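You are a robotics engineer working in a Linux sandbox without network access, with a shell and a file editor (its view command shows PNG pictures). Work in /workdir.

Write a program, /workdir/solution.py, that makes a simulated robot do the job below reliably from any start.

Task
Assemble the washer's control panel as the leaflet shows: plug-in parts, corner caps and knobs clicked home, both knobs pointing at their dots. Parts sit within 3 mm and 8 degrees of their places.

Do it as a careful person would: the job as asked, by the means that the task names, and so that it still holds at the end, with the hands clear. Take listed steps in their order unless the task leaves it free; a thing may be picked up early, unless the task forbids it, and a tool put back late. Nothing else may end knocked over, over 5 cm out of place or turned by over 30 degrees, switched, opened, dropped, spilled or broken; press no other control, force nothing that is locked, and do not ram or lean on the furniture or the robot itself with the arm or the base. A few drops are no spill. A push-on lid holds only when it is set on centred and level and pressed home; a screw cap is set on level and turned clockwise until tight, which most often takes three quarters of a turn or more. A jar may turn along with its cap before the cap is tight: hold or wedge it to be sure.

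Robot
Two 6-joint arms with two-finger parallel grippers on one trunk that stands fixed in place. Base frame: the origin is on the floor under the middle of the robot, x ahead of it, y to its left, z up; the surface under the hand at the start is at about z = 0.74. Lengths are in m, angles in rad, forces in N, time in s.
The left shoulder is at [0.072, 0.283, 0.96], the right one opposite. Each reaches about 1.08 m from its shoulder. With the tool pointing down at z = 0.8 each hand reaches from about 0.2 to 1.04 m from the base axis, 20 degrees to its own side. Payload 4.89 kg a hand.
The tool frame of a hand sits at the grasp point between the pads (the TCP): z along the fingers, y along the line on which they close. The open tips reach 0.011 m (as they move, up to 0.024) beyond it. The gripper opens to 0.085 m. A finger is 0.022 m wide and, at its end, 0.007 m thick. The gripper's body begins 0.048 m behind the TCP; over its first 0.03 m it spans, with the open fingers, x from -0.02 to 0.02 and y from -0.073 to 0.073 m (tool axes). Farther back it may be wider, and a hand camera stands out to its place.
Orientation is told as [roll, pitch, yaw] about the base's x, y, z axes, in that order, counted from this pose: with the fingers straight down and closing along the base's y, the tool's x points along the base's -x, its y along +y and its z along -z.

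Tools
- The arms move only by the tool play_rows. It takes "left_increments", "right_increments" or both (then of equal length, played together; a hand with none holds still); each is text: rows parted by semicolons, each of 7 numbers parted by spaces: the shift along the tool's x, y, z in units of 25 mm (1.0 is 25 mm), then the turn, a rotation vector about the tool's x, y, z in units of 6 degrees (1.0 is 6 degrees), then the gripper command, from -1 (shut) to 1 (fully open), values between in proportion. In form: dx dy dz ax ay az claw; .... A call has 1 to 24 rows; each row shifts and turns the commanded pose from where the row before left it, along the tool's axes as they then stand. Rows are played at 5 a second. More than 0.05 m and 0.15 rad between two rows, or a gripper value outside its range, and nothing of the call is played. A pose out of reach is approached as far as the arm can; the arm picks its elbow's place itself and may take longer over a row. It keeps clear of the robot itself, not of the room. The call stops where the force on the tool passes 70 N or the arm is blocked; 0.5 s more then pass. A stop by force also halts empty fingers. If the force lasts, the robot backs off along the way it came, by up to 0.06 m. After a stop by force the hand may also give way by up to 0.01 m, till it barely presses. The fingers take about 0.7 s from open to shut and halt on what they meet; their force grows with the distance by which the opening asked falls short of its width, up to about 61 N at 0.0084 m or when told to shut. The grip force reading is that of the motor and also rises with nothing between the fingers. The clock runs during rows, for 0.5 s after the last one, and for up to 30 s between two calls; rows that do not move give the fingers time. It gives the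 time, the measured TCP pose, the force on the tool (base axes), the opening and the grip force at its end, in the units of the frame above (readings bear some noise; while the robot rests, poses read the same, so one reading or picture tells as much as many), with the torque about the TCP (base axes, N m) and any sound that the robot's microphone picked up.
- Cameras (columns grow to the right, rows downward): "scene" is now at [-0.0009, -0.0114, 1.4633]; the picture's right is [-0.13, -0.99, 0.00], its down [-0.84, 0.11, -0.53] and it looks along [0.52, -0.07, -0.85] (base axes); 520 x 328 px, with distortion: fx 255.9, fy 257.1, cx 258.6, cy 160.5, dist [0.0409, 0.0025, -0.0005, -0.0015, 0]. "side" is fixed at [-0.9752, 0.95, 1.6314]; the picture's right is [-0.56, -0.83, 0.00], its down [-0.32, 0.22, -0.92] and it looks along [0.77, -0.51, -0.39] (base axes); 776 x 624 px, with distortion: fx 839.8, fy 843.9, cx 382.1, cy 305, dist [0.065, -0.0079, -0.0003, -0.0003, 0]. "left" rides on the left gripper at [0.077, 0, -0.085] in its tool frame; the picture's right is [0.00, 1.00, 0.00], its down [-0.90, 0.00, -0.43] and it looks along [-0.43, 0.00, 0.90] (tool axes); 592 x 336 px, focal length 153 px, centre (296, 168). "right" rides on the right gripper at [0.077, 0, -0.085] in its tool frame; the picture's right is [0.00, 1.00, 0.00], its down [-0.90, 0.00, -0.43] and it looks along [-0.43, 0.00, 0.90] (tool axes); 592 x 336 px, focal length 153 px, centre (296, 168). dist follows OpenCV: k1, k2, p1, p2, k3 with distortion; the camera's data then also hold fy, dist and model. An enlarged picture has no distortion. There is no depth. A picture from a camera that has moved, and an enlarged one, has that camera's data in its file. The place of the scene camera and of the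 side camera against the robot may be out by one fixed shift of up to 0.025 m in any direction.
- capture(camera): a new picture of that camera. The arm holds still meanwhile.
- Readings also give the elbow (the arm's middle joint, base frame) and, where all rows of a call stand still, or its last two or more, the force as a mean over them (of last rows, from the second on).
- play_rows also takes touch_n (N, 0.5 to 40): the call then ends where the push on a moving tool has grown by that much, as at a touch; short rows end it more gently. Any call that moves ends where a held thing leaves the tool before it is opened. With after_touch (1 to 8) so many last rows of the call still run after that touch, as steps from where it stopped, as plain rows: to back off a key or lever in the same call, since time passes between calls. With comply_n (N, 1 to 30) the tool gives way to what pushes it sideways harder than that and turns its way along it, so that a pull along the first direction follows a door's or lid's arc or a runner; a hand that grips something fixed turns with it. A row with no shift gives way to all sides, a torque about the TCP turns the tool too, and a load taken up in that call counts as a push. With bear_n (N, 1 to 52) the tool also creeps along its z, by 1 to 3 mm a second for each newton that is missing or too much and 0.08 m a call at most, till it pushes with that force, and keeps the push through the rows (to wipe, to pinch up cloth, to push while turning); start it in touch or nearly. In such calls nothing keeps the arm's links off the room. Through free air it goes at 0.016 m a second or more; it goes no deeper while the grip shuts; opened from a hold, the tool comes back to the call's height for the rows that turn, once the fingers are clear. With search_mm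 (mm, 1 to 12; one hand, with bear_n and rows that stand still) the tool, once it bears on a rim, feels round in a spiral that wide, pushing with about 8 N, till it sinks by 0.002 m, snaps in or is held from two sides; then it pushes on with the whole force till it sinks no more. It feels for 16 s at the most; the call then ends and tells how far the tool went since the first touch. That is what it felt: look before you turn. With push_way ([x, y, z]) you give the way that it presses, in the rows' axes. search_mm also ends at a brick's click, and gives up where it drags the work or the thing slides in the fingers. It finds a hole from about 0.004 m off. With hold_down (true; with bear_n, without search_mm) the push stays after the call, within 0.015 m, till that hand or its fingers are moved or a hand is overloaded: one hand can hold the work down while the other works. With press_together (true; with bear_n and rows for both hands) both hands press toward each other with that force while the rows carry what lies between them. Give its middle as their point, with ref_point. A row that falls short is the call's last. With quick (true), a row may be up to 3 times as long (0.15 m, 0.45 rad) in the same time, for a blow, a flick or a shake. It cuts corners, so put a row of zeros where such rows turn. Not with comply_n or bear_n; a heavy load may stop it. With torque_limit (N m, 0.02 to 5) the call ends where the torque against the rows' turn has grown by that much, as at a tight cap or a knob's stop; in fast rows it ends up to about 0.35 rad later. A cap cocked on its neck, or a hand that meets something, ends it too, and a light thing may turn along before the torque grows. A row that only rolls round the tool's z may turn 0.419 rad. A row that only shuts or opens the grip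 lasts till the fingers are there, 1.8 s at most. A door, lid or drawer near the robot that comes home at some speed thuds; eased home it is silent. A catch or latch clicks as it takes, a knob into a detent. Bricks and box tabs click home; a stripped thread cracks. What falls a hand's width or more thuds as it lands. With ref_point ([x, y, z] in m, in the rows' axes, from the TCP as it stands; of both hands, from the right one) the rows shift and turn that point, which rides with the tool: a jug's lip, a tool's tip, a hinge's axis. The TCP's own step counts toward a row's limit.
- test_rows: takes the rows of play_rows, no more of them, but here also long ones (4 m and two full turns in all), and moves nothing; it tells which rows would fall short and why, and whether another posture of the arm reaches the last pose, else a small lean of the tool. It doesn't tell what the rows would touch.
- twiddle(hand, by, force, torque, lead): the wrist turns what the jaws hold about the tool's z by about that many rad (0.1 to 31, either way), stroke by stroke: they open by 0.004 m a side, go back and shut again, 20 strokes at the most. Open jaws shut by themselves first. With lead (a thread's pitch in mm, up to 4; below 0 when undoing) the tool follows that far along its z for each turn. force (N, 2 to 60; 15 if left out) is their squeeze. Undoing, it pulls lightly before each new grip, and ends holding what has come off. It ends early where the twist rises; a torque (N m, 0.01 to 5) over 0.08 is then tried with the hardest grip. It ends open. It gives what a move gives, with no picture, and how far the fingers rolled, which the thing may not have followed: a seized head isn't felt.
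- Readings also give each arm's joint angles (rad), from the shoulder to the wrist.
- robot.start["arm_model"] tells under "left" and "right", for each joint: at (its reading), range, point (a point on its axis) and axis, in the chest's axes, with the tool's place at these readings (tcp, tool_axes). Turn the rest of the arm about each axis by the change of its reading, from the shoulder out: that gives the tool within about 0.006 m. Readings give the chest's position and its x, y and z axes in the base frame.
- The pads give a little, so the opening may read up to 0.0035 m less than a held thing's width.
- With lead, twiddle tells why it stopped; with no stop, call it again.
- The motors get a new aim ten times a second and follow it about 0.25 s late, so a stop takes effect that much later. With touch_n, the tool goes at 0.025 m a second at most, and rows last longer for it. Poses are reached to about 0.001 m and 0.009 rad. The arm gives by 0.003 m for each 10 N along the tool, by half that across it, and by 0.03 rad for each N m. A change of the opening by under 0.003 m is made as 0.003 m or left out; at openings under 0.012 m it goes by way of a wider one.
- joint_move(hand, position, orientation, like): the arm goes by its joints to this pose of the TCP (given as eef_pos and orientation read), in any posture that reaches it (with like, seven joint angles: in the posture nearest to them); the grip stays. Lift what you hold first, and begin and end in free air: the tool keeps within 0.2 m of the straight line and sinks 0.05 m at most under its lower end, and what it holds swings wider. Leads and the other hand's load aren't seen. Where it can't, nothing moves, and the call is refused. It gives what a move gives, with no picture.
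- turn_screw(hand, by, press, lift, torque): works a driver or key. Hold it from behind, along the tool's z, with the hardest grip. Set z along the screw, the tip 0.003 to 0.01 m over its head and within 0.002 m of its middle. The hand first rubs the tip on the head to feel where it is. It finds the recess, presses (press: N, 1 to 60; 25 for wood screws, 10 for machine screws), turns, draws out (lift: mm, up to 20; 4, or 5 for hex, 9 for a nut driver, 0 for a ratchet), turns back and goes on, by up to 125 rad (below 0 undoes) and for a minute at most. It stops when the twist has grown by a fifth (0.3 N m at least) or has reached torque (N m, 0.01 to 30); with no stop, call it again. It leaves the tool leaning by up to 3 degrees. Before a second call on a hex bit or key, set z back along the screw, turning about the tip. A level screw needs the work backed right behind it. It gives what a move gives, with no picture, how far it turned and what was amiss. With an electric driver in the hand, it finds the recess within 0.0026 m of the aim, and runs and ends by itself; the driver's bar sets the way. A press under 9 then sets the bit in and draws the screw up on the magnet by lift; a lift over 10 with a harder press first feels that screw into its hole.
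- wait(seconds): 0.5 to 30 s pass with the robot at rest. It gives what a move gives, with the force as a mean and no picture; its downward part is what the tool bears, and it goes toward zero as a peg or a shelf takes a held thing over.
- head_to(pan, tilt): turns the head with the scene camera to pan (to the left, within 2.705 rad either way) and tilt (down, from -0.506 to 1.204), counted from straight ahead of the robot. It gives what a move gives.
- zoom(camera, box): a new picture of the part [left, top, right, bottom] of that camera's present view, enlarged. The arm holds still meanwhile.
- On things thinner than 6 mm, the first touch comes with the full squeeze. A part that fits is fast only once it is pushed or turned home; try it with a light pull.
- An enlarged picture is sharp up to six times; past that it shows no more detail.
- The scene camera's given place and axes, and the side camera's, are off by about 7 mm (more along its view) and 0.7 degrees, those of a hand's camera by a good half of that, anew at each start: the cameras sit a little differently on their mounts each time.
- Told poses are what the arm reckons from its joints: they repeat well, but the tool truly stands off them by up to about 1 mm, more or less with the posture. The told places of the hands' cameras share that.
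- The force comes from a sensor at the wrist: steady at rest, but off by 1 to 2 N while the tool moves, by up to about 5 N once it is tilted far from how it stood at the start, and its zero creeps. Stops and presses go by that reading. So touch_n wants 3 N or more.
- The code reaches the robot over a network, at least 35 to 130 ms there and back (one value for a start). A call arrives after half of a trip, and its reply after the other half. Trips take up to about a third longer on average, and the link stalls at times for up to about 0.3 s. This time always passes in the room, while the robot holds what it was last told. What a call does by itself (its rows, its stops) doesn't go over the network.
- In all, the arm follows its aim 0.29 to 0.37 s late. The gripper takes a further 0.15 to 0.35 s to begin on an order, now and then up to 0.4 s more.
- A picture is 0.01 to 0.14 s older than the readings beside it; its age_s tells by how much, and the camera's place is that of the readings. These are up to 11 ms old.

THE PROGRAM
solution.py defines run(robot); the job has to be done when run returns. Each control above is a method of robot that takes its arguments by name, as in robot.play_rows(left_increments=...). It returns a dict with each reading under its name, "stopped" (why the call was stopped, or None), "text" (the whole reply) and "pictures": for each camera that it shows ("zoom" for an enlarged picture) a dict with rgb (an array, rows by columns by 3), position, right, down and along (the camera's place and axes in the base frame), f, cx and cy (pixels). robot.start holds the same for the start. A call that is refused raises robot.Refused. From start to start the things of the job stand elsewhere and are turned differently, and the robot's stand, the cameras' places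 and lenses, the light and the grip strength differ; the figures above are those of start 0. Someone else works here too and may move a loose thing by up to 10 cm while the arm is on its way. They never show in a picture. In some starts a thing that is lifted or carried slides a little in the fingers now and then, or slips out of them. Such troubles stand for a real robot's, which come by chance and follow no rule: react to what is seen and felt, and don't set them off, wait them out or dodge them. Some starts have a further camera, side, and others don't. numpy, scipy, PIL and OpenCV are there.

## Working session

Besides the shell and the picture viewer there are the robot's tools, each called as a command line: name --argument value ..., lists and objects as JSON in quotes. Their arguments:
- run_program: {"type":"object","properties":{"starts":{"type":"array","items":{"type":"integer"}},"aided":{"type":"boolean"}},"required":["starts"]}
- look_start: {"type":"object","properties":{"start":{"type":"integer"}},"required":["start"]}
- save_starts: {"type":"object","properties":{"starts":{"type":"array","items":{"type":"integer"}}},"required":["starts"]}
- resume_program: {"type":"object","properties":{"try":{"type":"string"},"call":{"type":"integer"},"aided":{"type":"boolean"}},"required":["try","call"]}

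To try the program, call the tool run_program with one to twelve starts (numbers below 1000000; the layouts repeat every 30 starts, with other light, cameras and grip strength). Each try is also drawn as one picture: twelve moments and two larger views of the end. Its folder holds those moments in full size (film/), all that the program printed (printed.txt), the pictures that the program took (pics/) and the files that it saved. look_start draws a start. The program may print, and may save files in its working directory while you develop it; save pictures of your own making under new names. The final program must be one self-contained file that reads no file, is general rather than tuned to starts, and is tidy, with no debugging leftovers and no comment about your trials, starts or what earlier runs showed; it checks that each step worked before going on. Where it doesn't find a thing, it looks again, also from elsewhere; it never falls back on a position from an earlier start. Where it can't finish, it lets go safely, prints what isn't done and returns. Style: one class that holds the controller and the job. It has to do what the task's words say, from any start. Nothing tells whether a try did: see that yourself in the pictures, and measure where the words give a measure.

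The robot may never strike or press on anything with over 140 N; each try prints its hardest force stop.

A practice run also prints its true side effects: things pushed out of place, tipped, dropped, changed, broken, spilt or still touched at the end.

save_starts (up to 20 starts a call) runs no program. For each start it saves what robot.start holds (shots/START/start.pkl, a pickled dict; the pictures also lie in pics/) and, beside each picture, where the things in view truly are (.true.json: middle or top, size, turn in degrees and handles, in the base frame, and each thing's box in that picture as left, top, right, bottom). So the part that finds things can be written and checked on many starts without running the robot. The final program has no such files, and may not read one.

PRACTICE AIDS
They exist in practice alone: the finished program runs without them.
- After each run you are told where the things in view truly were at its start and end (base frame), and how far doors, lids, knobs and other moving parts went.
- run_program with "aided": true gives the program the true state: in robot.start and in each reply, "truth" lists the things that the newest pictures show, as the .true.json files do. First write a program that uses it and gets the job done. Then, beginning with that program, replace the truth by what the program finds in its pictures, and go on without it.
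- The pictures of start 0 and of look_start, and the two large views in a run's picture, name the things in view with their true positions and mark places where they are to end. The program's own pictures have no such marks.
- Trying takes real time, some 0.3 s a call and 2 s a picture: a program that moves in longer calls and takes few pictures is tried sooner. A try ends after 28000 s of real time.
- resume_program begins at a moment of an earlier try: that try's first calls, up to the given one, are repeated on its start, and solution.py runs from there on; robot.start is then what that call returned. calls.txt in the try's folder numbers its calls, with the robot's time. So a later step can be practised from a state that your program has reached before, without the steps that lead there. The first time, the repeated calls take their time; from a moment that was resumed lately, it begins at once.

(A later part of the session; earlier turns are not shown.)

```bash
cd /workdir && cat src/p4_arm.py src/p5_control.py
```

```text
# ---------------------------------------------------------------- the arms and the room they take

UPPER_ARM, FOREARM, SIDESTEP, WRIST, HAND, LINK_RADIUS = 0.425, 0.392, 0.134, 0.1, 0.242, 0.05
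DOWN = np.diag([-1.0, 1.0, -1.0, 1.0])
LENS = np.array([[0, -0.9029, -0.4299, 0.077], [1, 0, 0, 0], [0, -0.4299, 0.9029, -0.085], [0, 0, 0, 1]])
FRAME, FOCAL = np.array([592.0, 336.0]), 152.8
FULL_WIDTH, SLACK = 0.0852, 0.009
WIDE_SEARCH = dict(rows=(-0.3, -0.05, 0.2), columns=(-0.55, -0.18, 0.18, 0.55))


def tip_reach(width):
    """How far the fingertips stand beyond the TCP at this opening."""
    return np.sqrt(0.0575 ** 2 - (width / 2 - 0.0057) ** 2) - 0.0329


def hand_boxes(width):
    """The gripper as boxes in the tool frame: (low corner, high corner) for each."""
    h, t = width / 2 / MM, tip_reach(width) / MM
    finger = np.array([[-11, h, t - 37.5, 11, h + 7.5, t], [-7.5, h + 7.5, t - 37.5, 7.5, h + 13.5, t - 6],
                       [-20, h, t - 60, 20, min(h + 33, 73), t - 35]])
    other = finger[:, [0, 4, 2, 3, 1, 5]] * (1, -1, 1, 1, -1, 1)
    body = [[-21, -73, -90, 21, 73, -42], [-38, -45, -145, 38, 45, -88], [30, -16, -135, 107, 16, -85],
            [-59, -17, -131, -30, 17, -82]]
    return np.vstack([finger, other, body]).reshape(-1, 2, 3) * MM


def lowest(boxes, T):
    """The height of the lowest corner of boxes that ride with T."""
    return T[2, 3] + (boxes * T[2, :3]).min(1).sum(1).min()


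def finger_model(width):
    return [block(*box.mean(0)[:2], *box[:, 2], (box[1] - box[0])[:2], "finger") for box in hand_boxes(width)[:6] / MM]


def wrist_of(base, at, way):
    """For a tool at this place that points this way: the wrist's middle, the arm's heading, the way to the first
    wrist joint's side, and the way from that joint out to the wrist's middle."""
    wrist = at - HAND * way
    dx, dy = (wrist - base)[:2]
    pan = np.arctan2(dy, dx) + np.sign(base[1]) * np.arcsin(min(SIDESTEP / np.hypot(dx, dy), 1.0))
    ahead, left = np.array([np.cos(pan), np.sin(pan), 0.0]), np.array([-np.sin(pan), np.cos(pan), 0.0])
    return wrist, ahead, left * np.sign(base[1]), unit(np.cross(way, left))


def roll_of(base, T):
    """The angle of the last joint."""
    outward = wrist_of(base, T[:3, 3], T[:3, 2])[3]
    return np.arctan2(outward @ T[:3, 1], -outward @ T[:3, 0])


def tool_pose(base, at, way, roll):
    T, outward = pose(at), wrist_of(base, at, way)[3]
    T[:3, :3] = np.c_[-outward, np.cross(outward, way), way]
    return T @ pose(turn=(0, 0, roll))


def links(base, T):
    """The forearm and the wrist as pairs of end points, or None where the arm cannot take this pose."""
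    way = T[:3, 2]
    wrist, ahead, side, outward = wrist_of(base, T[:3, 3], way)
    joint = wrist - WRIST * outward
    out, up = (joint - base) @ ahead, (joint - base)[2]
    length = np.hypot(out, up)
    if out < 0.1 or not 0.17 < length < UPPER_ARM + FOREARM - 0.008:
        return None
    if abs(way @ side) > 0.9 or abs(roll_of(base, T)) > 2.98:
        return None
    lift = np.arctan2(up, out) + np.arccos((UPPER_ARM ** 2 + length ** 2 - FOREARM ** 2) / (2 * UPPER_ARM * length))
    chain = [base + UPPER_ARM * (np.cos(lift) * ahead + np.sin(lift) * UP), joint + SIDESTEP * side, joint, wrist,
             wrist + 0.1 * way]
    return np.array([chain[:-1], chain[1:]]).transpose(1, 0, 2)


def between(base, A, B, stride=0.045):
    """Tool poses from A (left out) to B, close enough for rows; the last joint never passes through its stop."""
    rolls = roll_of(base, A), roll_of(base, B)
    count = max(1, int(np.ceil(np.linalg.norm(B[:3, 3] - A[:3, 3]) / stride)))
    while True:
        poses = [tool_pose(base, A[:3, 3] * (1 - s) + B[:3, 3] * s, unit(A[:3, 2] * (1 - s) + B[:3, 2] * s),
                           rolls[0] * (1 - s) + rolls[1] * s) for s in np.arange(1, count + 1) / count]
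        cosine = min(np.trace(P[:3, :3].T @ Q[:3, :3]) / 2 - 0.5 for P, Q in zip([A] + poses, poses))
        turn = np.arccos(min(cosine, 1.0))
        if turn < 0.145 or count > 200:
            return poses
        count = int(count * turn / 0.14) + 1


def clearance(T, boxes, points, most=0.02):
    """The gap between boxes that ride with T and the points; below zero for a clash."""
    local = (points - T[:3, 3]) @ T[:3, :3]
    local = local[((local > boxes[:, 0].min(0) - most) & (local < boxes[:, 1].max(0) + most)).all(1)][:, None]
    outside = np.maximum(boxes[:, 0] - local, local - boxes[:, 1])
    return (np.linalg.norm(np.maximum(outside, 0), axis=2) + np.minimum(outside.max(2), 0)).min(initial=most)


def room(base, T, boxes, points):
    """The gap that the gripper's boxes and the arm keep to the points; below zero for a clash or out of reach."""
    chain = links(base, T)
    if chain is None or lowest(boxes, T) < TABLE_Z + 2 * MM:
        return -1.0
    x, y, _ = np.vstack([chain[:, 1], T[:3, 3]]).T
    if (x < 0.12).any() or (y * np.sign(base[1]) < 0.064 - 0.8 * x).any():  # the trunk's and the other arm's ground
        return -1.0
    gap = chain[..., 2].min() - LINK_RADIUS - TABLE_Z
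    high = points[points[:, 2] > chain[..., 2].min() - LINK_RADIUS - 0.03]
    if len(high):
        run, to = chain[:, 1] - chain[:, 0], high[:, None] - chain[:, 0]
        along = np.clip((to * run).sum(2) / (run * run).sum(1), 0, 1)
        gap = min(gap, np.linalg.norm(to - along[..., None] * run, axis=2).min() - LINK_RADIUS)
    return min(gap, clearance(T, boxes, points))


def grasps(part, T):
    """Ways to take a part that rests at T: plumb, leaning, or at a slant that lets the hand tip it a quarter turn
    towards upright. Each has the tool's pose, the width between the fingers and how the part is turned afterwards."""
    level = T[:3, 0] if abs(T[2, 0]) < 0.5 else T[:3, 2]
    spot = shift(*middle_of(part, T)[:2], TABLE_Z) @ spin("z", np.degrees(np.arctan2(level[1], level[0])))
    spot = T if T[2, 2] > 0.5 else spot
    drum = part.round and abs(T[2, 2]) > 0.5
    found = []
    for heading in range(0, 360, 30 if drum else 90):
        F = spot @ spin("z", heading)
        length, width, height = part.size if drum else np.abs(F[:3, :3].T @ T[:3, :3]).round() @ part.size
        if width > 0.06 or (part.round and abs(F[:3, 1] @ T[:3, 2]) > 0.5):
            continue
        ways = [("plumb", 0, 0), ("leaning", 30, 0), ("leaning", 30, 180)]
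        if T[2, 2] < -0.5 or F[:3, 0] @ T[:3, 2] > 0.5:
            ways += [("tipping", 55, 0), ("tipping", 48, 0), ("tipping", 35, 180)]
        for style, slant, roll in ways:
            floor, back = 0.011 * np.sin(np.radians(slant)) + 3 * MM, 0.011 * np.cos(np.radians(slant)) + 3 * MM
            tip, after = shift(z=max(floor, height - part.bite)), T
            if style == "tipping":
                tip = shift(max(back - length / 2, -3 * MM), 0, max(floor, height / 2 - 3 * MM))
                after = F @ spin("y", -90) @ inverse(F) @ T
            tool = F @ tip @ spin("y", slant) @ DOWN @ spin("z", roll) @ shift(z=-tip_reach(width))
            found.append(Bag(style=style, tool=tool, way=-spot[:3, 2], width=width, slack=SLACK, margin=1.5 * MM,
                             cost=width / 50, after=settled(part, after)))
    return found


def odd_grasps(part, T, points, random):
    """Ways to take a part that lies anyhow among the points: a swarm of guesses closes in on those where the pads
    meet it from opposite sides, well within their edges, and the fingers have room."""
    middle, own = middle_of(part, T), apply(T, cloud(part.model, max(1.5 * MM, part.radius / 30)))
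    floor = own[:, 2].min() + 2 * MM
    points = points[(np.linalg.norm(points - middle, axis=1) < 0.075) & (points[:, 2] > floor)]

    def judge(R, tips):
        x, y, z = np.float32(np.moveaxis((own - tips[:, None]) @ R, 2, 0))
        beyond = np.maximum(np.abs(x) - 11 * MM, z) + 1.5 * MM
        high, low = np.where(beyond < 2.5 * MM, [y, -y], -0.05).max(2)
        width, tips = high + low, tips + R[..., 1] * (high - low)[:, None] / 2
        bulge = np.where(beyond < 5 * MM, [y, -y], -0.05) - 0.2 * np.maximum(beyond, 0)
        weight = np.exp((bulge - bulge.max(2, keepdims=True)) / (0.3 * MM))
        beyond, x, z = ((weight * value).sum(2) / weight.sum(2) for value in (beyond, x, z))  # at the two contacts
        hold, skew = -beyond.max(0), np.hypot(x[0] - x[1], z[0] - z[1]) - 0.1 * width
        squares = (R[..., 1] @ T[:3, :3]) ** 2
        askew = np.sqrt(np.minimum(1 - squares.max(1), squares[:, 2] if part.round else 1).clip(0))
        cost = np.maximum(skew, 0) + (np.abs(width - 0.035) - 0.027).clip(0) + (1 + R[:, 2, 2] + askew / 2) * 4 * MM
        x, y, z = np.float32(np.moveaxis((points - tips[:, None]) @ R, 2, 0))
        x, y = np.abs(x), np.abs(y) - np.float32(width[:, None] / 2)
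        gap = tips[:, 2] - floor - np.abs(R[:, 2, 0]) * 0.011 - np.abs(R[:, 2, 1]) * (width / 2 + 0.01)
        for side, back, front in hand_boxes(0.0)[:3, 1] - (0, 0, tip_reach(0.0)):
            outside = np.maximum(np.maximum(x - side, z - front), np.maximum(y - back - 1.5 * MM, -y))
            gap = np.minimum(gap, outside.min(1, initial=1.0))
        return gap.clip(max=3.5 * MM) + np.minimum(3 * hold, 0.7 * hold).clip(max=2 * MM) - cost, gap, width, tips

    found = []
    for _ in range(3):
        turns = Rotation.from_euler("xyz", random.normal((np.pi, 0, 0), (0.25, 0.35, 9), (1500, 3)))
        best = swarm(lambda R, tips, _: judge(R, tips)[0], turns, random.normal(middle, part.size.max() / 4, (1500, 3)),
                     0.012, np.geomspace(2 * MM, 0.3 * MM, 11), random)[:40:8]
        for F, merit, gap, width, F[:3, 3] in zip(best, *judge(best[:, :3, :3], best[:, :3, 3])):
            found += [Bag(style="odd", tool=F @ spin("z", roll) @ shift(z=-tip_reach(width)), way=F[:3, 2], width=width,
                          slack=np.clip(gap + 1.5 * MM, 3 * MM, SLACK), margin=-MM, cost=-3 * merit, after=settled(part, T))
                      for roll in (0, 180)]
    return found


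class PanelAssembler:
    """Assembles the control panel, by the hand cameras and the wrist's force."""

    def __init__(self, robot):
        self.robot, self.now = robot, robot.start
        chest = np.array(self.now["chest position"])
        self.base = {hand: chest + self.now["arm_model"][hand]["point"][0] for hand in ("left", "right")}
        self.aim = {hand: self.tool(hand) for hand in self.base}
        self.opening = {hand: FULL_WIDTH for hand in self.base}
        self.mount = {hand: np.eye(4) for hand in self.base}
        self.offsets = {hand: [] for hand in self.base}  # of the cameras' told places against the arms' readings
        self.cruise = TABLE_Z + 0.27  # the height that all of a travelling hand stays above
        self.board = self.leaflet = self.fascia = None  # poses; the fascia's while it lies on the table
        self.seated, self.loose = [], []  # the parts in their seats, and the blobs on the table
        self.ground = []  # where parts have lain, and so the table is known to be
        self.portraits = {}  # pictures of the board and the fascia as they should be, by the plate's paint
        self.active, self.load, self.clicked = "right", None, False
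        self.latest = self.haven = None  # the latest move, and the pose on the table to which its part may go back
        self.random = np.random.default_rng(0)

    # ------------------------------------------------------------ moving

    def tool(self, hand):
        T = pose(self.now[hand + "_eef_pos"])
        T[:3, :3] = Rotation.from_euler("xyz", self.now[hand + "_orientation"]).as_matrix()
        return T @ DOWN

    def play(self, hand, poses, **options):
        """Lead the tool through the poses; gives why it stopped early, or None."""
        claw = 2 * self.opening[hand] / FULL_WIDTH - 1
        for first in range(0, len(poses), 24):
            rows, aim = [], self.aim[hand]
            for T in poses[first:first + 24]:
                step, aim = inverse(aim) @ T, T
                row = (*step[:3, 3] / 0.025, *turn_of(step) / np.radians(6), claw)
                rows.append(" ".join(f"{value:.6f}" for value in row))
            self.now, self.aim[hand] = self.robot.play_rows(**{hand + "_increments": ";".join(rows)}, **options), aim
            self.clicked |= "snap" in self.now.get("heard", "")
            if self.now.get('heard') or self.now['stopped']: log('    ~', self.now.get('heard'), (self.now['stopped'] or '').replace('the force on the tool changed by as much as was asked; the commanded pose now lies on the row\'s line, as far along as the tool got', 'TOUCH'))  #dev
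            if self.now["stopped"]:
                self.aim[hand] = self.tool(hand)
            if self.load and self.now[self.load.hand + "_grip_width"] < self.load.kind.size.min() / 2:
                self.load = None
                raise RuntimeError("it slipped out of the fingers")
            if self.now["stopped"]:
                return self.now["stopped"]
        return None

    def move(self, hand, *stations):
        """Go through free air from station to station, and make sure of the last one."""
        for _ in range(3):
            legs = zip((self.aim[hand], *stations), stations)
            poses = [T for A, B in legs for T in between(self.base[hand], A, B)]
            stopped = self.play(hand, poses + poses[-1:])
            there, stations = self.tool(hand), stations[-1:]
            miss, twist = np.abs(there - poses[-1])[:3, 3].max(), np.linalg.norm(turn_of(inverse(there) @ poses[-1]))
            if not stopped and miss < 1.5 * MM and twist < 0.015:
                return
            self.aim[hand] = there
            if stopped or miss > 0.02:
                break
        if stopped or miss > 3 * MM or twist > 0.04:
            raise RuntimeError(f"the {hand} arm did not get there ({stopped or 'it fell short'})")

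    def trim(self, hand, T, goal):
        """Step what rides with the tool from T to the goal, by the arm's smallest steps; says whether it was there."""
        steps = np.repeat([MM, np.radians(0.5)], 3)
        error = np.r_[goal[:3, 3] - T[:3, 3], turn_of(goal @ inverse(T))] / steps
        count = np.where(np.abs(error) < (0.58, 0.58, 1.5, 1.0, 1.0, 0.8), 0.0, error.round())
        if count.any():
            poses = between(self.base[hand], self.aim[hand], nudged(self.aim[hand], count * steps))
            if self.play(hand, poses + poses[-1:]):
                raise RuntimeError(f"the {hand} arm was stopped ({self.now['stopped']})")
        return not count.any()

    def lower(self, hand, depth, force=4.0, stride=4 * MM, way=-UP):
        """Sink by this much at most, until the push has grown by force; says whether it has."""
        start, count = self.aim[hand], int(np.ceil(depth / stride))
        stopped = self.play(hand, [shift(*way * depth * (i + 1) / count) @ start for i in range(count)], touch_n=force)
        if stopped:
            self.aim[hand] = shift(*way * ((self.tool(hand) - start)[:3, 3] @ way)) @ start
        return bool(stopped)

    def outfit(self, hand, load):
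        """The boxes of a gripper and of what it holds."""
        if not load or load.hand != hand:
            return hand_boxes(self.opening[hand])
        corners = apply(load.held, load.kind.cloud)
        return np.vstack([hand_boxes(load.width), [[corners.min(0), corners.max(0)]]])

    def route(self, hand, goal, start=None, load=None):
        """Stations that lead up, across and down to the goal clear of everything, or None."""
        base, boxes, points = self.base[hand], self.outfit(hand, load or self.load), self.obstacles()
        start = self.aim[hand] if start is None else start
        for height in self.cruise + np.array([0.0, 0.04, 0.1, 0.17, 0.24]):
            A, B = (shift(z=max(0.0, height - lowest(boxes, T))) @ T for T in (start, goal))
            straight = between(base, A, B)
            for bend in (0.0, -0.1, 0.1, -0.2):
                M = shift(bend) @ straight[len(straight) // 2]
                path = between(base, A, M) + between(base, M, B) if bend else straight
                if all(lowest(boxes, T) > self.cruise - 0.01 and room(base, T, boxes, points) > 0.01 for T in path):
                    return [A, M, B, goal] if bend else [A, B, goal]
        return None

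    def travel(self, hand, goal):
        self.park("left" if hand == "right" else "right")
        self.active = hand
        stations = self.route(hand, goal)
        if not stations:
            raise RuntimeError(f"the {hand} arm has no clear way")
        self.move(hand, *stations)

    def park(self, hand):
        base = self.base[hand]
        rest = tool_pose(base, np.array([0.36, base[1] * 1.55, TABLE_Z + 0.33]), -UP, 0.0)
        if np.linalg.norm(self.aim[hand][:3, 3] - rest[:3, 3]) > 0.02:
            self.move(hand, *self.route(hand, rest) or [rest])

    def grip(self, hand, width):
        self.opening[hand] = min(width, FULL_WIDTH)
        self.play(hand, [self.aim[hand]] * 2)
        return self.now[hand + "_grip_width"]

    # ------------------------------------------------------------ looking

    def look(self, hand, point=None, radius=0.02):
        """An enlarged picture round a point or, without one, of all that the fingers leave free."""
        box = np.array([127.0, 0.0, 465.0, 192.0])
        if point is not None:
            x, y, depth = apply(inverse(self.tool(hand) @ LENS @ self.mount[hand]), point)
            half = FRAME / 2 * np.clip(2 * FOCAL * radius / depth / FRAME[1], 1 / 6, 0.9)
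            middle = np.clip(FRAME / 2 + FOCAL * np.array([x, y]) / depth, half, FRAME - half)
            box = np.r_[middle - half, middle + half]
        shot = self.robot.zoom(camera=hand, box=[float(edge) for edge in box])["pictures"]["zoom"]
        told, rgb = pose(shot["position"]), shot["rgb"].astype(np.float32)
        told[:3, :3] = Rotation.from_matrix(np.c_[shot["right"], shot["down"], shot["along"]]).as_matrix()
        self.offsets[hand].append((told @ inverse(LENS) - self.tool(hand))[:3, 3])
        told = shift(*-np.mean(self.offsets[hand], axis=0)) @ told
        tool = told @ inverse(LENS)
        return Bag(hand=hand, camera=told @ self.mount[hand], tool=tool, f=shot["f"], size=np.array(rgb.shape[1::-1]),
                   centre=np.array([shot["cx"], shot["cy"]]) - 0.5, rgb=rgb, smooth=cv2.GaussianBlur(rgb, (0, 0), 0.8),
                   fingers=(finger_model(self.now[hand + "_grip_width"]), tool))

    def stand_over(self, hand, point, distance, headings, angles=(10, 25), lean=0):
        """Bring the camera to where it sees the point from this far; of the headings the first that will do."""
        base, boxes, points = self.base[hand], self.outfit(hand, self.load), self.obstacles()
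        for heading in headings:
            for angle in np.radians(angles):
                sight = LENS[:3, 3] + distance * np.array([-np.sin(angle), 0, np.cos(angle)])
                T = shift(*point) @ spin("z", heading) @ spin("y", lean) @ DOWN @ shift(*-sight)
                if room(base, T, boxes, points) > 0.015 and self.route(hand, T):
                    self.travel(hand, T)
                    return True
        return False

    def scene(self):
        """The models of the things whose poses are known."""
        placed = [(BOARD, self.board), (LEAFLET, self.leaflet), (FASCIA, self.fascia)]
        placed += [(done.kind, self.board @ done.seat) for done in self.seated]
        return [(thing, T) for thing, T in placed if T is not None]

    def models(self, but=None):
        return [(thing.model, T) for thing, T in self.scene() if thing is not but]

    def obstacles(self):
        points = [np.zeros((1, 3))] + [apply(T, thing.cloud) for thing, T in self.scene()]
        if self.leaflet is not None:
            points.append(BACKDROP + (self.leaflet[0, 3] + 0.22, 0, TABLE_Z))
        return np.vstack(points + [blob.cloud for blob in self.loose])

    def hands_for(self, place):
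        """Both hands, the one better placed for it first."""
        def strain(hand):
            away = np.linalg.norm((place - self.base[hand])[:2])
            return away + 10 * max(0.34 - away, 0.0) - 0.1 * (hand == self.active)
        return sorted(self.base, key=strain)

    def overlook(self, place, height=0.42):
        """Bring a camera over the place, looking away from the robot as that shows no glare; gives its hand."""
        for lean, headings in ((0, (0, -30, 30)), (25, (0, -30, 30)), (0, (-60, 60, -100, 100)), (25, (-60, 60))):
            for hand in self.hands_for(place):
                if self.stand_over(hand, place, height, headings, (12, 24, 33), lean):
                    return hand
        return None

    def face(self):
        """What shows of the panel from above: the thing and its pose on the board."""
        return (BOARD, np.eye(4)) if self.vacant(FASCIA) else (FASCIA, FASCIA.seats[0])

    def vacant(self, part):
        return [seat for seat in part.seats if all(np.abs(done.seat - seat)[:3, 3].max() > MM for done in self.seated)]

    def find_board(self):
        thing, seat = self.face()
        places = [(0.52, 0.0), (0.78, 0.0), (0.35, 0.0), (0.55, -0.3), (0.55, 0.3)]
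        for place in places if self.board is None else [self.board[:2, 3], *places]:
            hand = self.overlook(np.r_[place, TABLE_Z], 0.45)
            found = hand and find_plate(self.look(hand), thing, TABLE_Z + seat[2, 3])
            if found and found.share > 0.4:
                self.board = found.pose @ inverse(seat)
                return
        if self.board is None:
            raise RuntimeError("the control board was not found")

    def find_leaflet(self):
        for beyond, aside in ((0.15, 0.0), (0.22, -0.15), (0.22, 0.15)):
            place = self.board[:3, 3] + (beyond, aside, 0)
            hand = self.overlook(place, 0.47)
            found = hand and find_leaflet(self.look(hand), place + (0.05, 0, 0))
            if found and found.share > 0.55 and found.count > 45:
                self.leaflet, self.cruise = found.pose, TABLE_Z + 0.08
                return
        self.cruise = TABLE_Z + 0.08

    def calibrate(self, hand):
        """Learn how the camera sits on its mount, from views of the board from all sides."""
        sightings = []
        for heading, lean in ((-150, 0), (-75, 0), (0, -20), (75, 0), (150, 0)):
            if self.stand_over(hand, self.board[:3, 3], 0.26, (heading, heading + 20, heading - 20), lean=lean):
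                view = self.look(hand)
                guess = sweep(view, BOARD.model, [self.board @ spin("z", a) for a in (-2, 0, 2)], radius=0.02)[0][1]
                found = fit([view], BOARD.model, guess, leeway=(0.01,) * 3 + (0.02,) * 3, reaches=(6, 4, 3))
                if found.share > 0.35:
                    sightings.append((view, found.pose))
        if len(sightings) < 3:
            raise RuntimeError(f"the {hand} camera did not see the board well")
        for scale in (20.0, 1.5, 1.0):
            sets = [match(outline(view, BOARD.model, T), T, 3) for view, T in sightings]

            def residuals(x):
                board, change = nudged(self.board, x[:6]), pose(x[6:9], x[9:])
                return np.concatenate([misses(edges, board, edges.view.camera @ change) for edges in sets])

            x = solve(residuals, np.concatenate([edges.weight for edges in sets]), FLAT + (0.01,) * 6, scale)
            self.board, change = nudged(self.board, x[:6]), pose(x[6:9], x[9:])
            self.mount[hand] = self.mount[hand] @ change
            for view, _ in sightings:
                view.camera = view.camera @ change
            sightings = [(view, self.board) for view, _ in sightings]

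    def scan(self, hand):
        """Bring what is known of the loose things up to date, as far as the camera sees from here."""
        view = self.look(hand)
        if self.fascia is None and self.vacant(FASCIA):
            found = find_plate(view, FASCIA)
            self.fascia = found.pose if found.share > 0.55 else None
        seen, in_view = blobs(view, [view.fingers, *self.models()])
        self.loose = seen + [old for old in self.loose if not in_view(old.place)
                             and all(np.linalg.norm(old.place - new.place) > 0.015 for new in seen)]

    def lookouts(self, rows=(-0.2, 0.08), columns=(-0.37, 0.0, 0.37)):
        """Places round the board that between them show the table, in a good order."""
        order = 1 if self.active == "right" else -1
        return [self.board[:3, 3] + (beyond, aside, 0) for index, aside in enumerate(columns[::order])
                for beyond in rows[::(-1) ** index]]

    def survey(self, places):
        for place in places:
            hand = self.overlook(place)
            if hand:
                self.scan(hand)

    def portrait(self, hand, thing, T):
        """A picture of the board or the fascia, with the plate's pose as it shows there."""
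        view = self.look(hand, T[:3, 3], 0.11)
        found = refit(view, thing.model, T, self.models(but=thing))
        view.plate, view.stand = found.pose if found.share > 0.3 else T, inverse(T) @ self.aim[hand]
        return view

    def portray(self, thing, T):
        """Pictures of the board or the fascia from three sides."""
        views = []
        for hand in sorted(self.base, key=lambda hand: hand != self.active):
            self.opening[hand], side = FULL_WIDTH, 0.11 * np.sign(self.aim[hand][1, 3] - T[1, 3] + 1e-6)
            for aside in ((0, side, 0), (0.09, 0, 0), (0, -side, 0), (-0.06, 0, 0)):
                if len(views) < 3 and any(self.stand_over(hand, T[:3, 3] + aside, 0.25, (0, -30, 30), (12, 24, 33), lean)
                                          for lean in (0, 25)):
                    views.append(self.portrait(hand, thing, T))
            if len(views) > 1:
                break
        return views
```

```bash
cd /workdir && sed -n 1,250p src/p6_job.py
```

```text
    # ------------------------------------------------------------ finding a part

    def likeliest(self, part, blobs_seen, refuted=()):
        """The blob that is most like the part."""
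        def doubt(blob):
            return unlikeness(blob, part) + 3 * sum(np.linalg.norm(blob.place - place) < 0.015 for place in refuted)
        twins = [other for other in KINDS if (other.size == part.size).all()]
        best = min((blob for blob in blobs_seen if min(twins, key=lambda twin: unlikeness(blob, twin)) is part),
                   key=doubt, default=None)
        return best if best and doubt(best) < 4.5 else None

    def find_fascia(self):
        known, self.fascia = [] if self.fascia is None else [self.fascia[:3, 3]], None
        for place in known + self.lookouts() + self.lookouts(**WIDE_SEARCH):
            for height in (0.42, 0.34):
                hand = place is not None and self.overlook(place, height)
                found = hand and find_plate(self.look(hand), FASCIA)
                place = found.pose[:3, 3] if found and found.share > 0.1 else None
                log('fascia', found and round(float(found.share), 2))
            if place is not None:
                T = found.pose if found.share > 0.7 else self.inspect(FASCIA, place + 0.025 * UP)
                if T is not None:
                    return T
        raise RuntimeError("it was not found")

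    def find(self, part):
        """The pose in which a part of this kind rests on the table, seen from close by."""
        if part is FASCIA:
            return self.find_fascia()
        refuted = []
        for places in ([], self.lookouts(), self.lookouts(**WIDE_SEARCH)):
            self.survey(places)
            for _ in range(5):
                expected = self.likeliest(part, self.loose, refuted)
                if not expected:
                    break
                hand = self.overlook(expected.place + np.r_[self.random.uniform(-0.04, 0.04, 2), 0] * bool(refuted), 0.22)
                if hand:
                    self.scan(hand)
                    near = [blob for blob in self.loose if np.linalg.norm(blob.place - expected.place) < 0.025]
                    blob = self.likeliest(part, near, refuted)
                    T = self.examine(hand, part, blob.place) if blob else None
                    if T is not None:
                        self.loose = [other for other in self.loose if other is not blob]
                        return T
                refuted.append(expected.place)
        raise RuntimeError("it was not found")

    def examine(self, hand, part, place):
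        """How the part rests at this place; None if what is there does not look like it."""
        radius = 0.02 + part.size.max() / 2
        views = [self.look(hand, place, radius)]
        fits = postures(views[0], part, place, self.models())
        log('examine', part.name, views[0].n, [(round(float(f.share), 2), np.round(f.pose[:3, 2], 1).tolist()) for f in fits[:4]])
        fits = [found for found in fits if found.share > max(0.3 if part.marks else 0.4, 0.7 * fits[0].share)]
        if not part.marks:
            return fits[0].pose if fits else None
        for found in (found for found in fits if found.pose[2, 2] > -0.5):
            view = next((view for view in views if faces(view, part, found.pose)), None)
            middle, heading = middle_of(part, found.pose), np.degrees(np.arctan2(*-found.pose[1::-1, 2]))
            if not view and self.stand_over(hand, middle, 0.2, heading + np.array([0, 25, -25]), angles=(33,)):
                view = self.look(hand, middle, radius)
                views.append(view)
            if not view and found.share > 0.7:
                return found.pose
            again = view and refit(view, part.model, found.pose, self.models(), leeway_of(part, found.pose))
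            if view: log('  mark', view.n, round(float(again.share), 2), round(float(marked(view, part, again.pose)), 3))  #dev
            if again and again.share > 0.4 and marked(view, part, again.pose) > 0.08:
                return again.pose
        return next((found.pose for found in fits[:3] if found.pose[2, 2] < -0.5 and found.share > 0.45), None)

    def inspect(self, part, middle, portraits=None):
        """The pose of a part that may lie any way up near this middle, from views all round; or None."""
        seats = [self.board @ seat @ shift(z=z) for seat in self.vacant(part) for z in (0, part.mouth)]
        for hand in self.hands_for(middle):
            views = []
            for heading in self.random.uniform(-20, 20) + np.array([-110, 0, 110]):
                if self.stand_over(hand, middle, 0.19 + part.radius, heading + np.array([0, 20, -20, 45, -45]), (28,)):
                    views.append(self.look(hand, middle, 0.02 + part.radius))
                    views[-1].evidence = likeness(views[-1], part.paint)
            for _ in range(2 if len(views) > 1 else 0):
                guesses = [T for T in seats if np.linalg.norm(middle_of(part, T) - middle) < part.radius]
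                guesses += tumble_search(part, middle, portraits or views, views, self.random)
                found = max((fit(views, part.model, T, self.models(), FREE, (9, 5, 3)) for T in guesses),
                            key=lambda found: found.share)
                log('inspect', part.name, views[0].n, len(views), round(float(found.share), 2), show(found.pose), np.round(middle * 1000))
                if found.share > 0.45:
                    self.loose = [blob for blob in self.loose
                                  if np.linalg.norm(blob.place - middle_of(part, found.pose)) > part.radius]
                    return found.pose
        return None

    def find_fallen(self, part):
        """The pose of a part that has come to lie on or against the board or the fascia, or None."""
        thing, seat = self.face()
        for thing, plate in [(thing, self.board @ seat), (FASCIA, self.fascia)]:
            views = []
            for before in self.portraits.get(thing.paint, []) if plate is not None and thing is not part else []:
                self.opening[before.hand] = FULL_WIDTH
                if self.route(before.hand, plate @ before.stand):
                    self.travel(before.hand, plate @ before.stand)
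                    views.append(self.portrait(before.hand, thing, plate))
                    views[-1].evidence = novelty(before, views[-1], part.paint, thing.paint)
            middle = newcomer(views, plate, part) if len(views) > 1 else None
            T = None if middle is None else self.inspect(part, middle, views)
            if T is not None:
                return T
        return None

    # ------------------------------------------------------------ planning

    def ease(self, hand, tool, grasp, points):
        """How well a hand can stand at this pose, opened for the grasp; below zero if it cannot."""
        gap = room(self.base[hand], tool, hand_boxes(grasp.width + grasp.slack), points)
        if gap < grasp.margin:
            return -1.0
        return min(gap, 7 * MM) + MM + (3 - abs(roll_of(self.base[hand], tool))) * 0.2 * MM

    def transfer(self, part, T, options, goals):
        """The easiest way to take the part from T to one of the goals, which are given for each grasp; or None."""
        best, points = None, self.obstacles()
        for rank, hand in enumerate(self.hands_for(T[:3, 3])):
            for grasp in options:
                held, first = inverse(grasp.tool) @ T, self.ease(hand, grasp.tool, grasp, points)
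                opened = Bag(width=grasp.width, slack=SLACK - 2 * MM, margin=1.5 * MM)
                for goal, cost in goals(grasp) if first > 0 else ():
                    cost += rank * 2 * MM + grasp.cost
                    if best and 1.5 * first + 4.3 * MM - cost <= best.score:
                        continue
                    last = self.ease(hand, goal @ inverse(held), opened, points)
                    score = min(first, last) + (first + last) / 2 - cost
                    if last > 0 and (not best or score > best.score):
                        move = Bag(**vars(grasp), hand=hand, kind=part, start=T, held=held, goal=goal, score=score,
                                   seat=None)
                        best = move if self.route(hand, goal @ inverse(held), grasp.tool, move) else best
        return best

    def free_spots(self, part, near):
        """Clear places on the table, from which an arm can also reach the part's seat; the nearest first."""
        known = [apply(T, thing.cloud) for thing, T in self.scene() if thing is not LEAFLET] + self.ground
        known += [blob.place for blob in self.loose
                  if any(unlikeness(blob, other) < 1.6 for other in KINDS if other.paint not in ("black", "grey"))]
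        hull = cv2.convexHull(np.float32(np.vstack(known)[:, :2]))
        spots = near[:2] + np.mgrid[-25:26, -25:26].reshape(2, -1).T * 0.02
        spots = spots[[cv2.pointPolygonTest(hull, tuple(spot), True) > -0.01 for spot in spots]]
        clear, seat = cKDTree(self.obstacles()[:, :2]).query(spots)[0], (self.board @ self.vacant(part)[0])[:2, 3]
        chosen = []
        for i in np.argsort(np.linalg.norm(spots - near[:2], axis=1) - 6 * np.minimum(clear, max(0.07, part.radius))):
            reach = [np.linalg.norm([spots[i], seat] - base[:2], axis=1) for base in self.base.values()]
            if clear[i] > 0.04 and any(0.36 < spot < 0.82 and far < 0.895 for spot, far in reach) and all(
                    np.linalg.norm(spots[i] - spot) > 0.05 for spot in chosen):
                chosen.append(spots[i])
        return chosen[:12]

    def plan(self, part, T, odd=False):
        """The next move of a part: into a seat if it stands upright, else a quarter turn on the table; where neither
        can be done, or where it lies oddly, to a better place."""
        upright, points = T[2, 2] > 0.5, self.obstacles()

        def ways(style, at=T):
            return [] if odd else [grasp for grasp in grasps(part, at) if grasp.style == style]

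        def in_seat(_):
            return [(self.board @ seat @ turn, np.linalg.norm((self.board @ seat - T)[:3, 3]) / 100)
                    for seat in self.vacant(part) for turn in part.turns]

        def on_table(grasp):
            goals = [(resting(part, spin("z", heading) @ grasp.after, spot), rank * 0.3 * MM)
                     for rank, spot in enumerate(spots) for heading in range(0, 360, 30)]
            return [(goal, cost) for goal, cost in goals
                    if part is not FASCIA or clearance(goal, bounds(part.model)[None], points) > 0.01]

        def handy(goal):
            return np.linalg.norm((goal - T)[:3]) > 0.03 and any(
                self.ease(hand, grasp.tool, grasp, points) > 7 * MM
                for grasp in ways("plumb" if upright else "tipping", goal) for hand in self.base)

        move = upright and self.transfer(part, T, ways("plumb"), in_seat)
        if move:
            move.seat = inverse(self.board) @ move.goal
            return move
        spots = self.free_spots(part, middle_of(part, T))
        move = self.transfer(part, T, ways("tipping"), on_table)
        goals = [] if move else [(goal, cost) for goal, cost in on_table(Bag(after=settled(part, T))) if handy(goal)]
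        for style in ("plumb", "leaning"):
            move = move or self.transfer(part, T, ways(style), lambda _: goals)
        move = move or self.transfer(part, T, odd_grasps(part, T, points, self.random), on_table)
        if not move:
            if not odd:
                self.note(part, T)
            raise RuntimeError("no arm can take it from where it is")
        return move

    # ------------------------------------------------------------ picking up and putting down

    def pick(self, move):
        """Take the part, after a last look from just above it."""
        hand, part, odd = move.hand, move.kind, move.style == "odd"
        self.opening[hand] = move.width + move.slack
        above = shift(*-0.035 * move.way)
        self.travel(hand, above @ move.start @ inverse(move.held))
        view = self.look(hand, middle_of(part, move.start), 0.012 + part.radius)
        found = refit(view, part.model, move.start, self.models(), leeway_of(part, move.start))
        log('pick', view.n, round(float(found.share), 2), found.count, show(inverse(move.start) @ found.pose), self.now[hand + '_grip_width'])
        if found.share < (0.2 if odd else 0.35):
            raise RuntimeError("it is no longer where it was")
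        self.move(hand, above @ found.pose @ inverse(move.held))
        self.trim(hand, self.tool(hand) @ move.held, above @ found.pose)
        if self.lower(hand, 0.035, way=move.way) and not odd:
            raise RuntimeError("the fingers met something on their way down")
        log('  down', show(inverse(found.pose) @ self.tool(hand) @ move.held))
        move.held = inverse(self.tool(hand)) @ found.pose
        move.held[1, 3] -= middle_of(part, move.held)[1]
        width = self.grip(hand, 0.0)
        log('gripped', width, self.now[hand + '_grasp_force'], self.now[hand + '_contact_force'])
        if not (part.size.min() if odd else move.width) - 3.5 * MM < width < move.width + 1.5 * MM:
            raise RuntimeError("the fingers did not close on it")
        self.load = move
        if move.seat is not None:
            self.sight_load(self.look(hand, middle_of(part, found.pose), part.radius + 0.008), touching=True)

    def let_go(self, hand):
        self.load = None
        self.grip(hand, self.now[hand + "_grip_width"] + SLACK - 2 * MM)
        self.move(hand, shift(z=0.04) @ self.aim[hand])

    def put_down(self):
        """Set what is held down at its place on the table or, if there is no way to that, where it was."""
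        move, part = self.load, self.load.kind
        goal = self.haven if self.route(move.hand, self.haven @ inverse(move.held)) else move.start
        self.travel(move.hand, shift(z=0.025) @ goal @ inverse(move.held))
        touched = self.lower(move.hand, 0.04, 3.0)
        log('put', touched, show(inverse(goal) @ self.tool(move.hand) @ move.held), self.now[move.hand + '_grip_width'], self.now[move.hand + '_contact_force'])
        if not touched:
            raise RuntimeError("it did not meet the table")
        self.let_go(move.hand)
        self.note(part, goal)

    def note(self, part, T):
        """Remember that the part rests at T."""
        if part is FASCIA:
            self.fascia = T
        else:
            self.loose.append(Bag(place=middle_of(part, T), cloud=apply(T, part.cloud), tone=tones(PAINT[part.paint]),
                                  area=usual_area(part)))

    # ------------------------------------------------------------ seating

    def sight_board(self, view):
```

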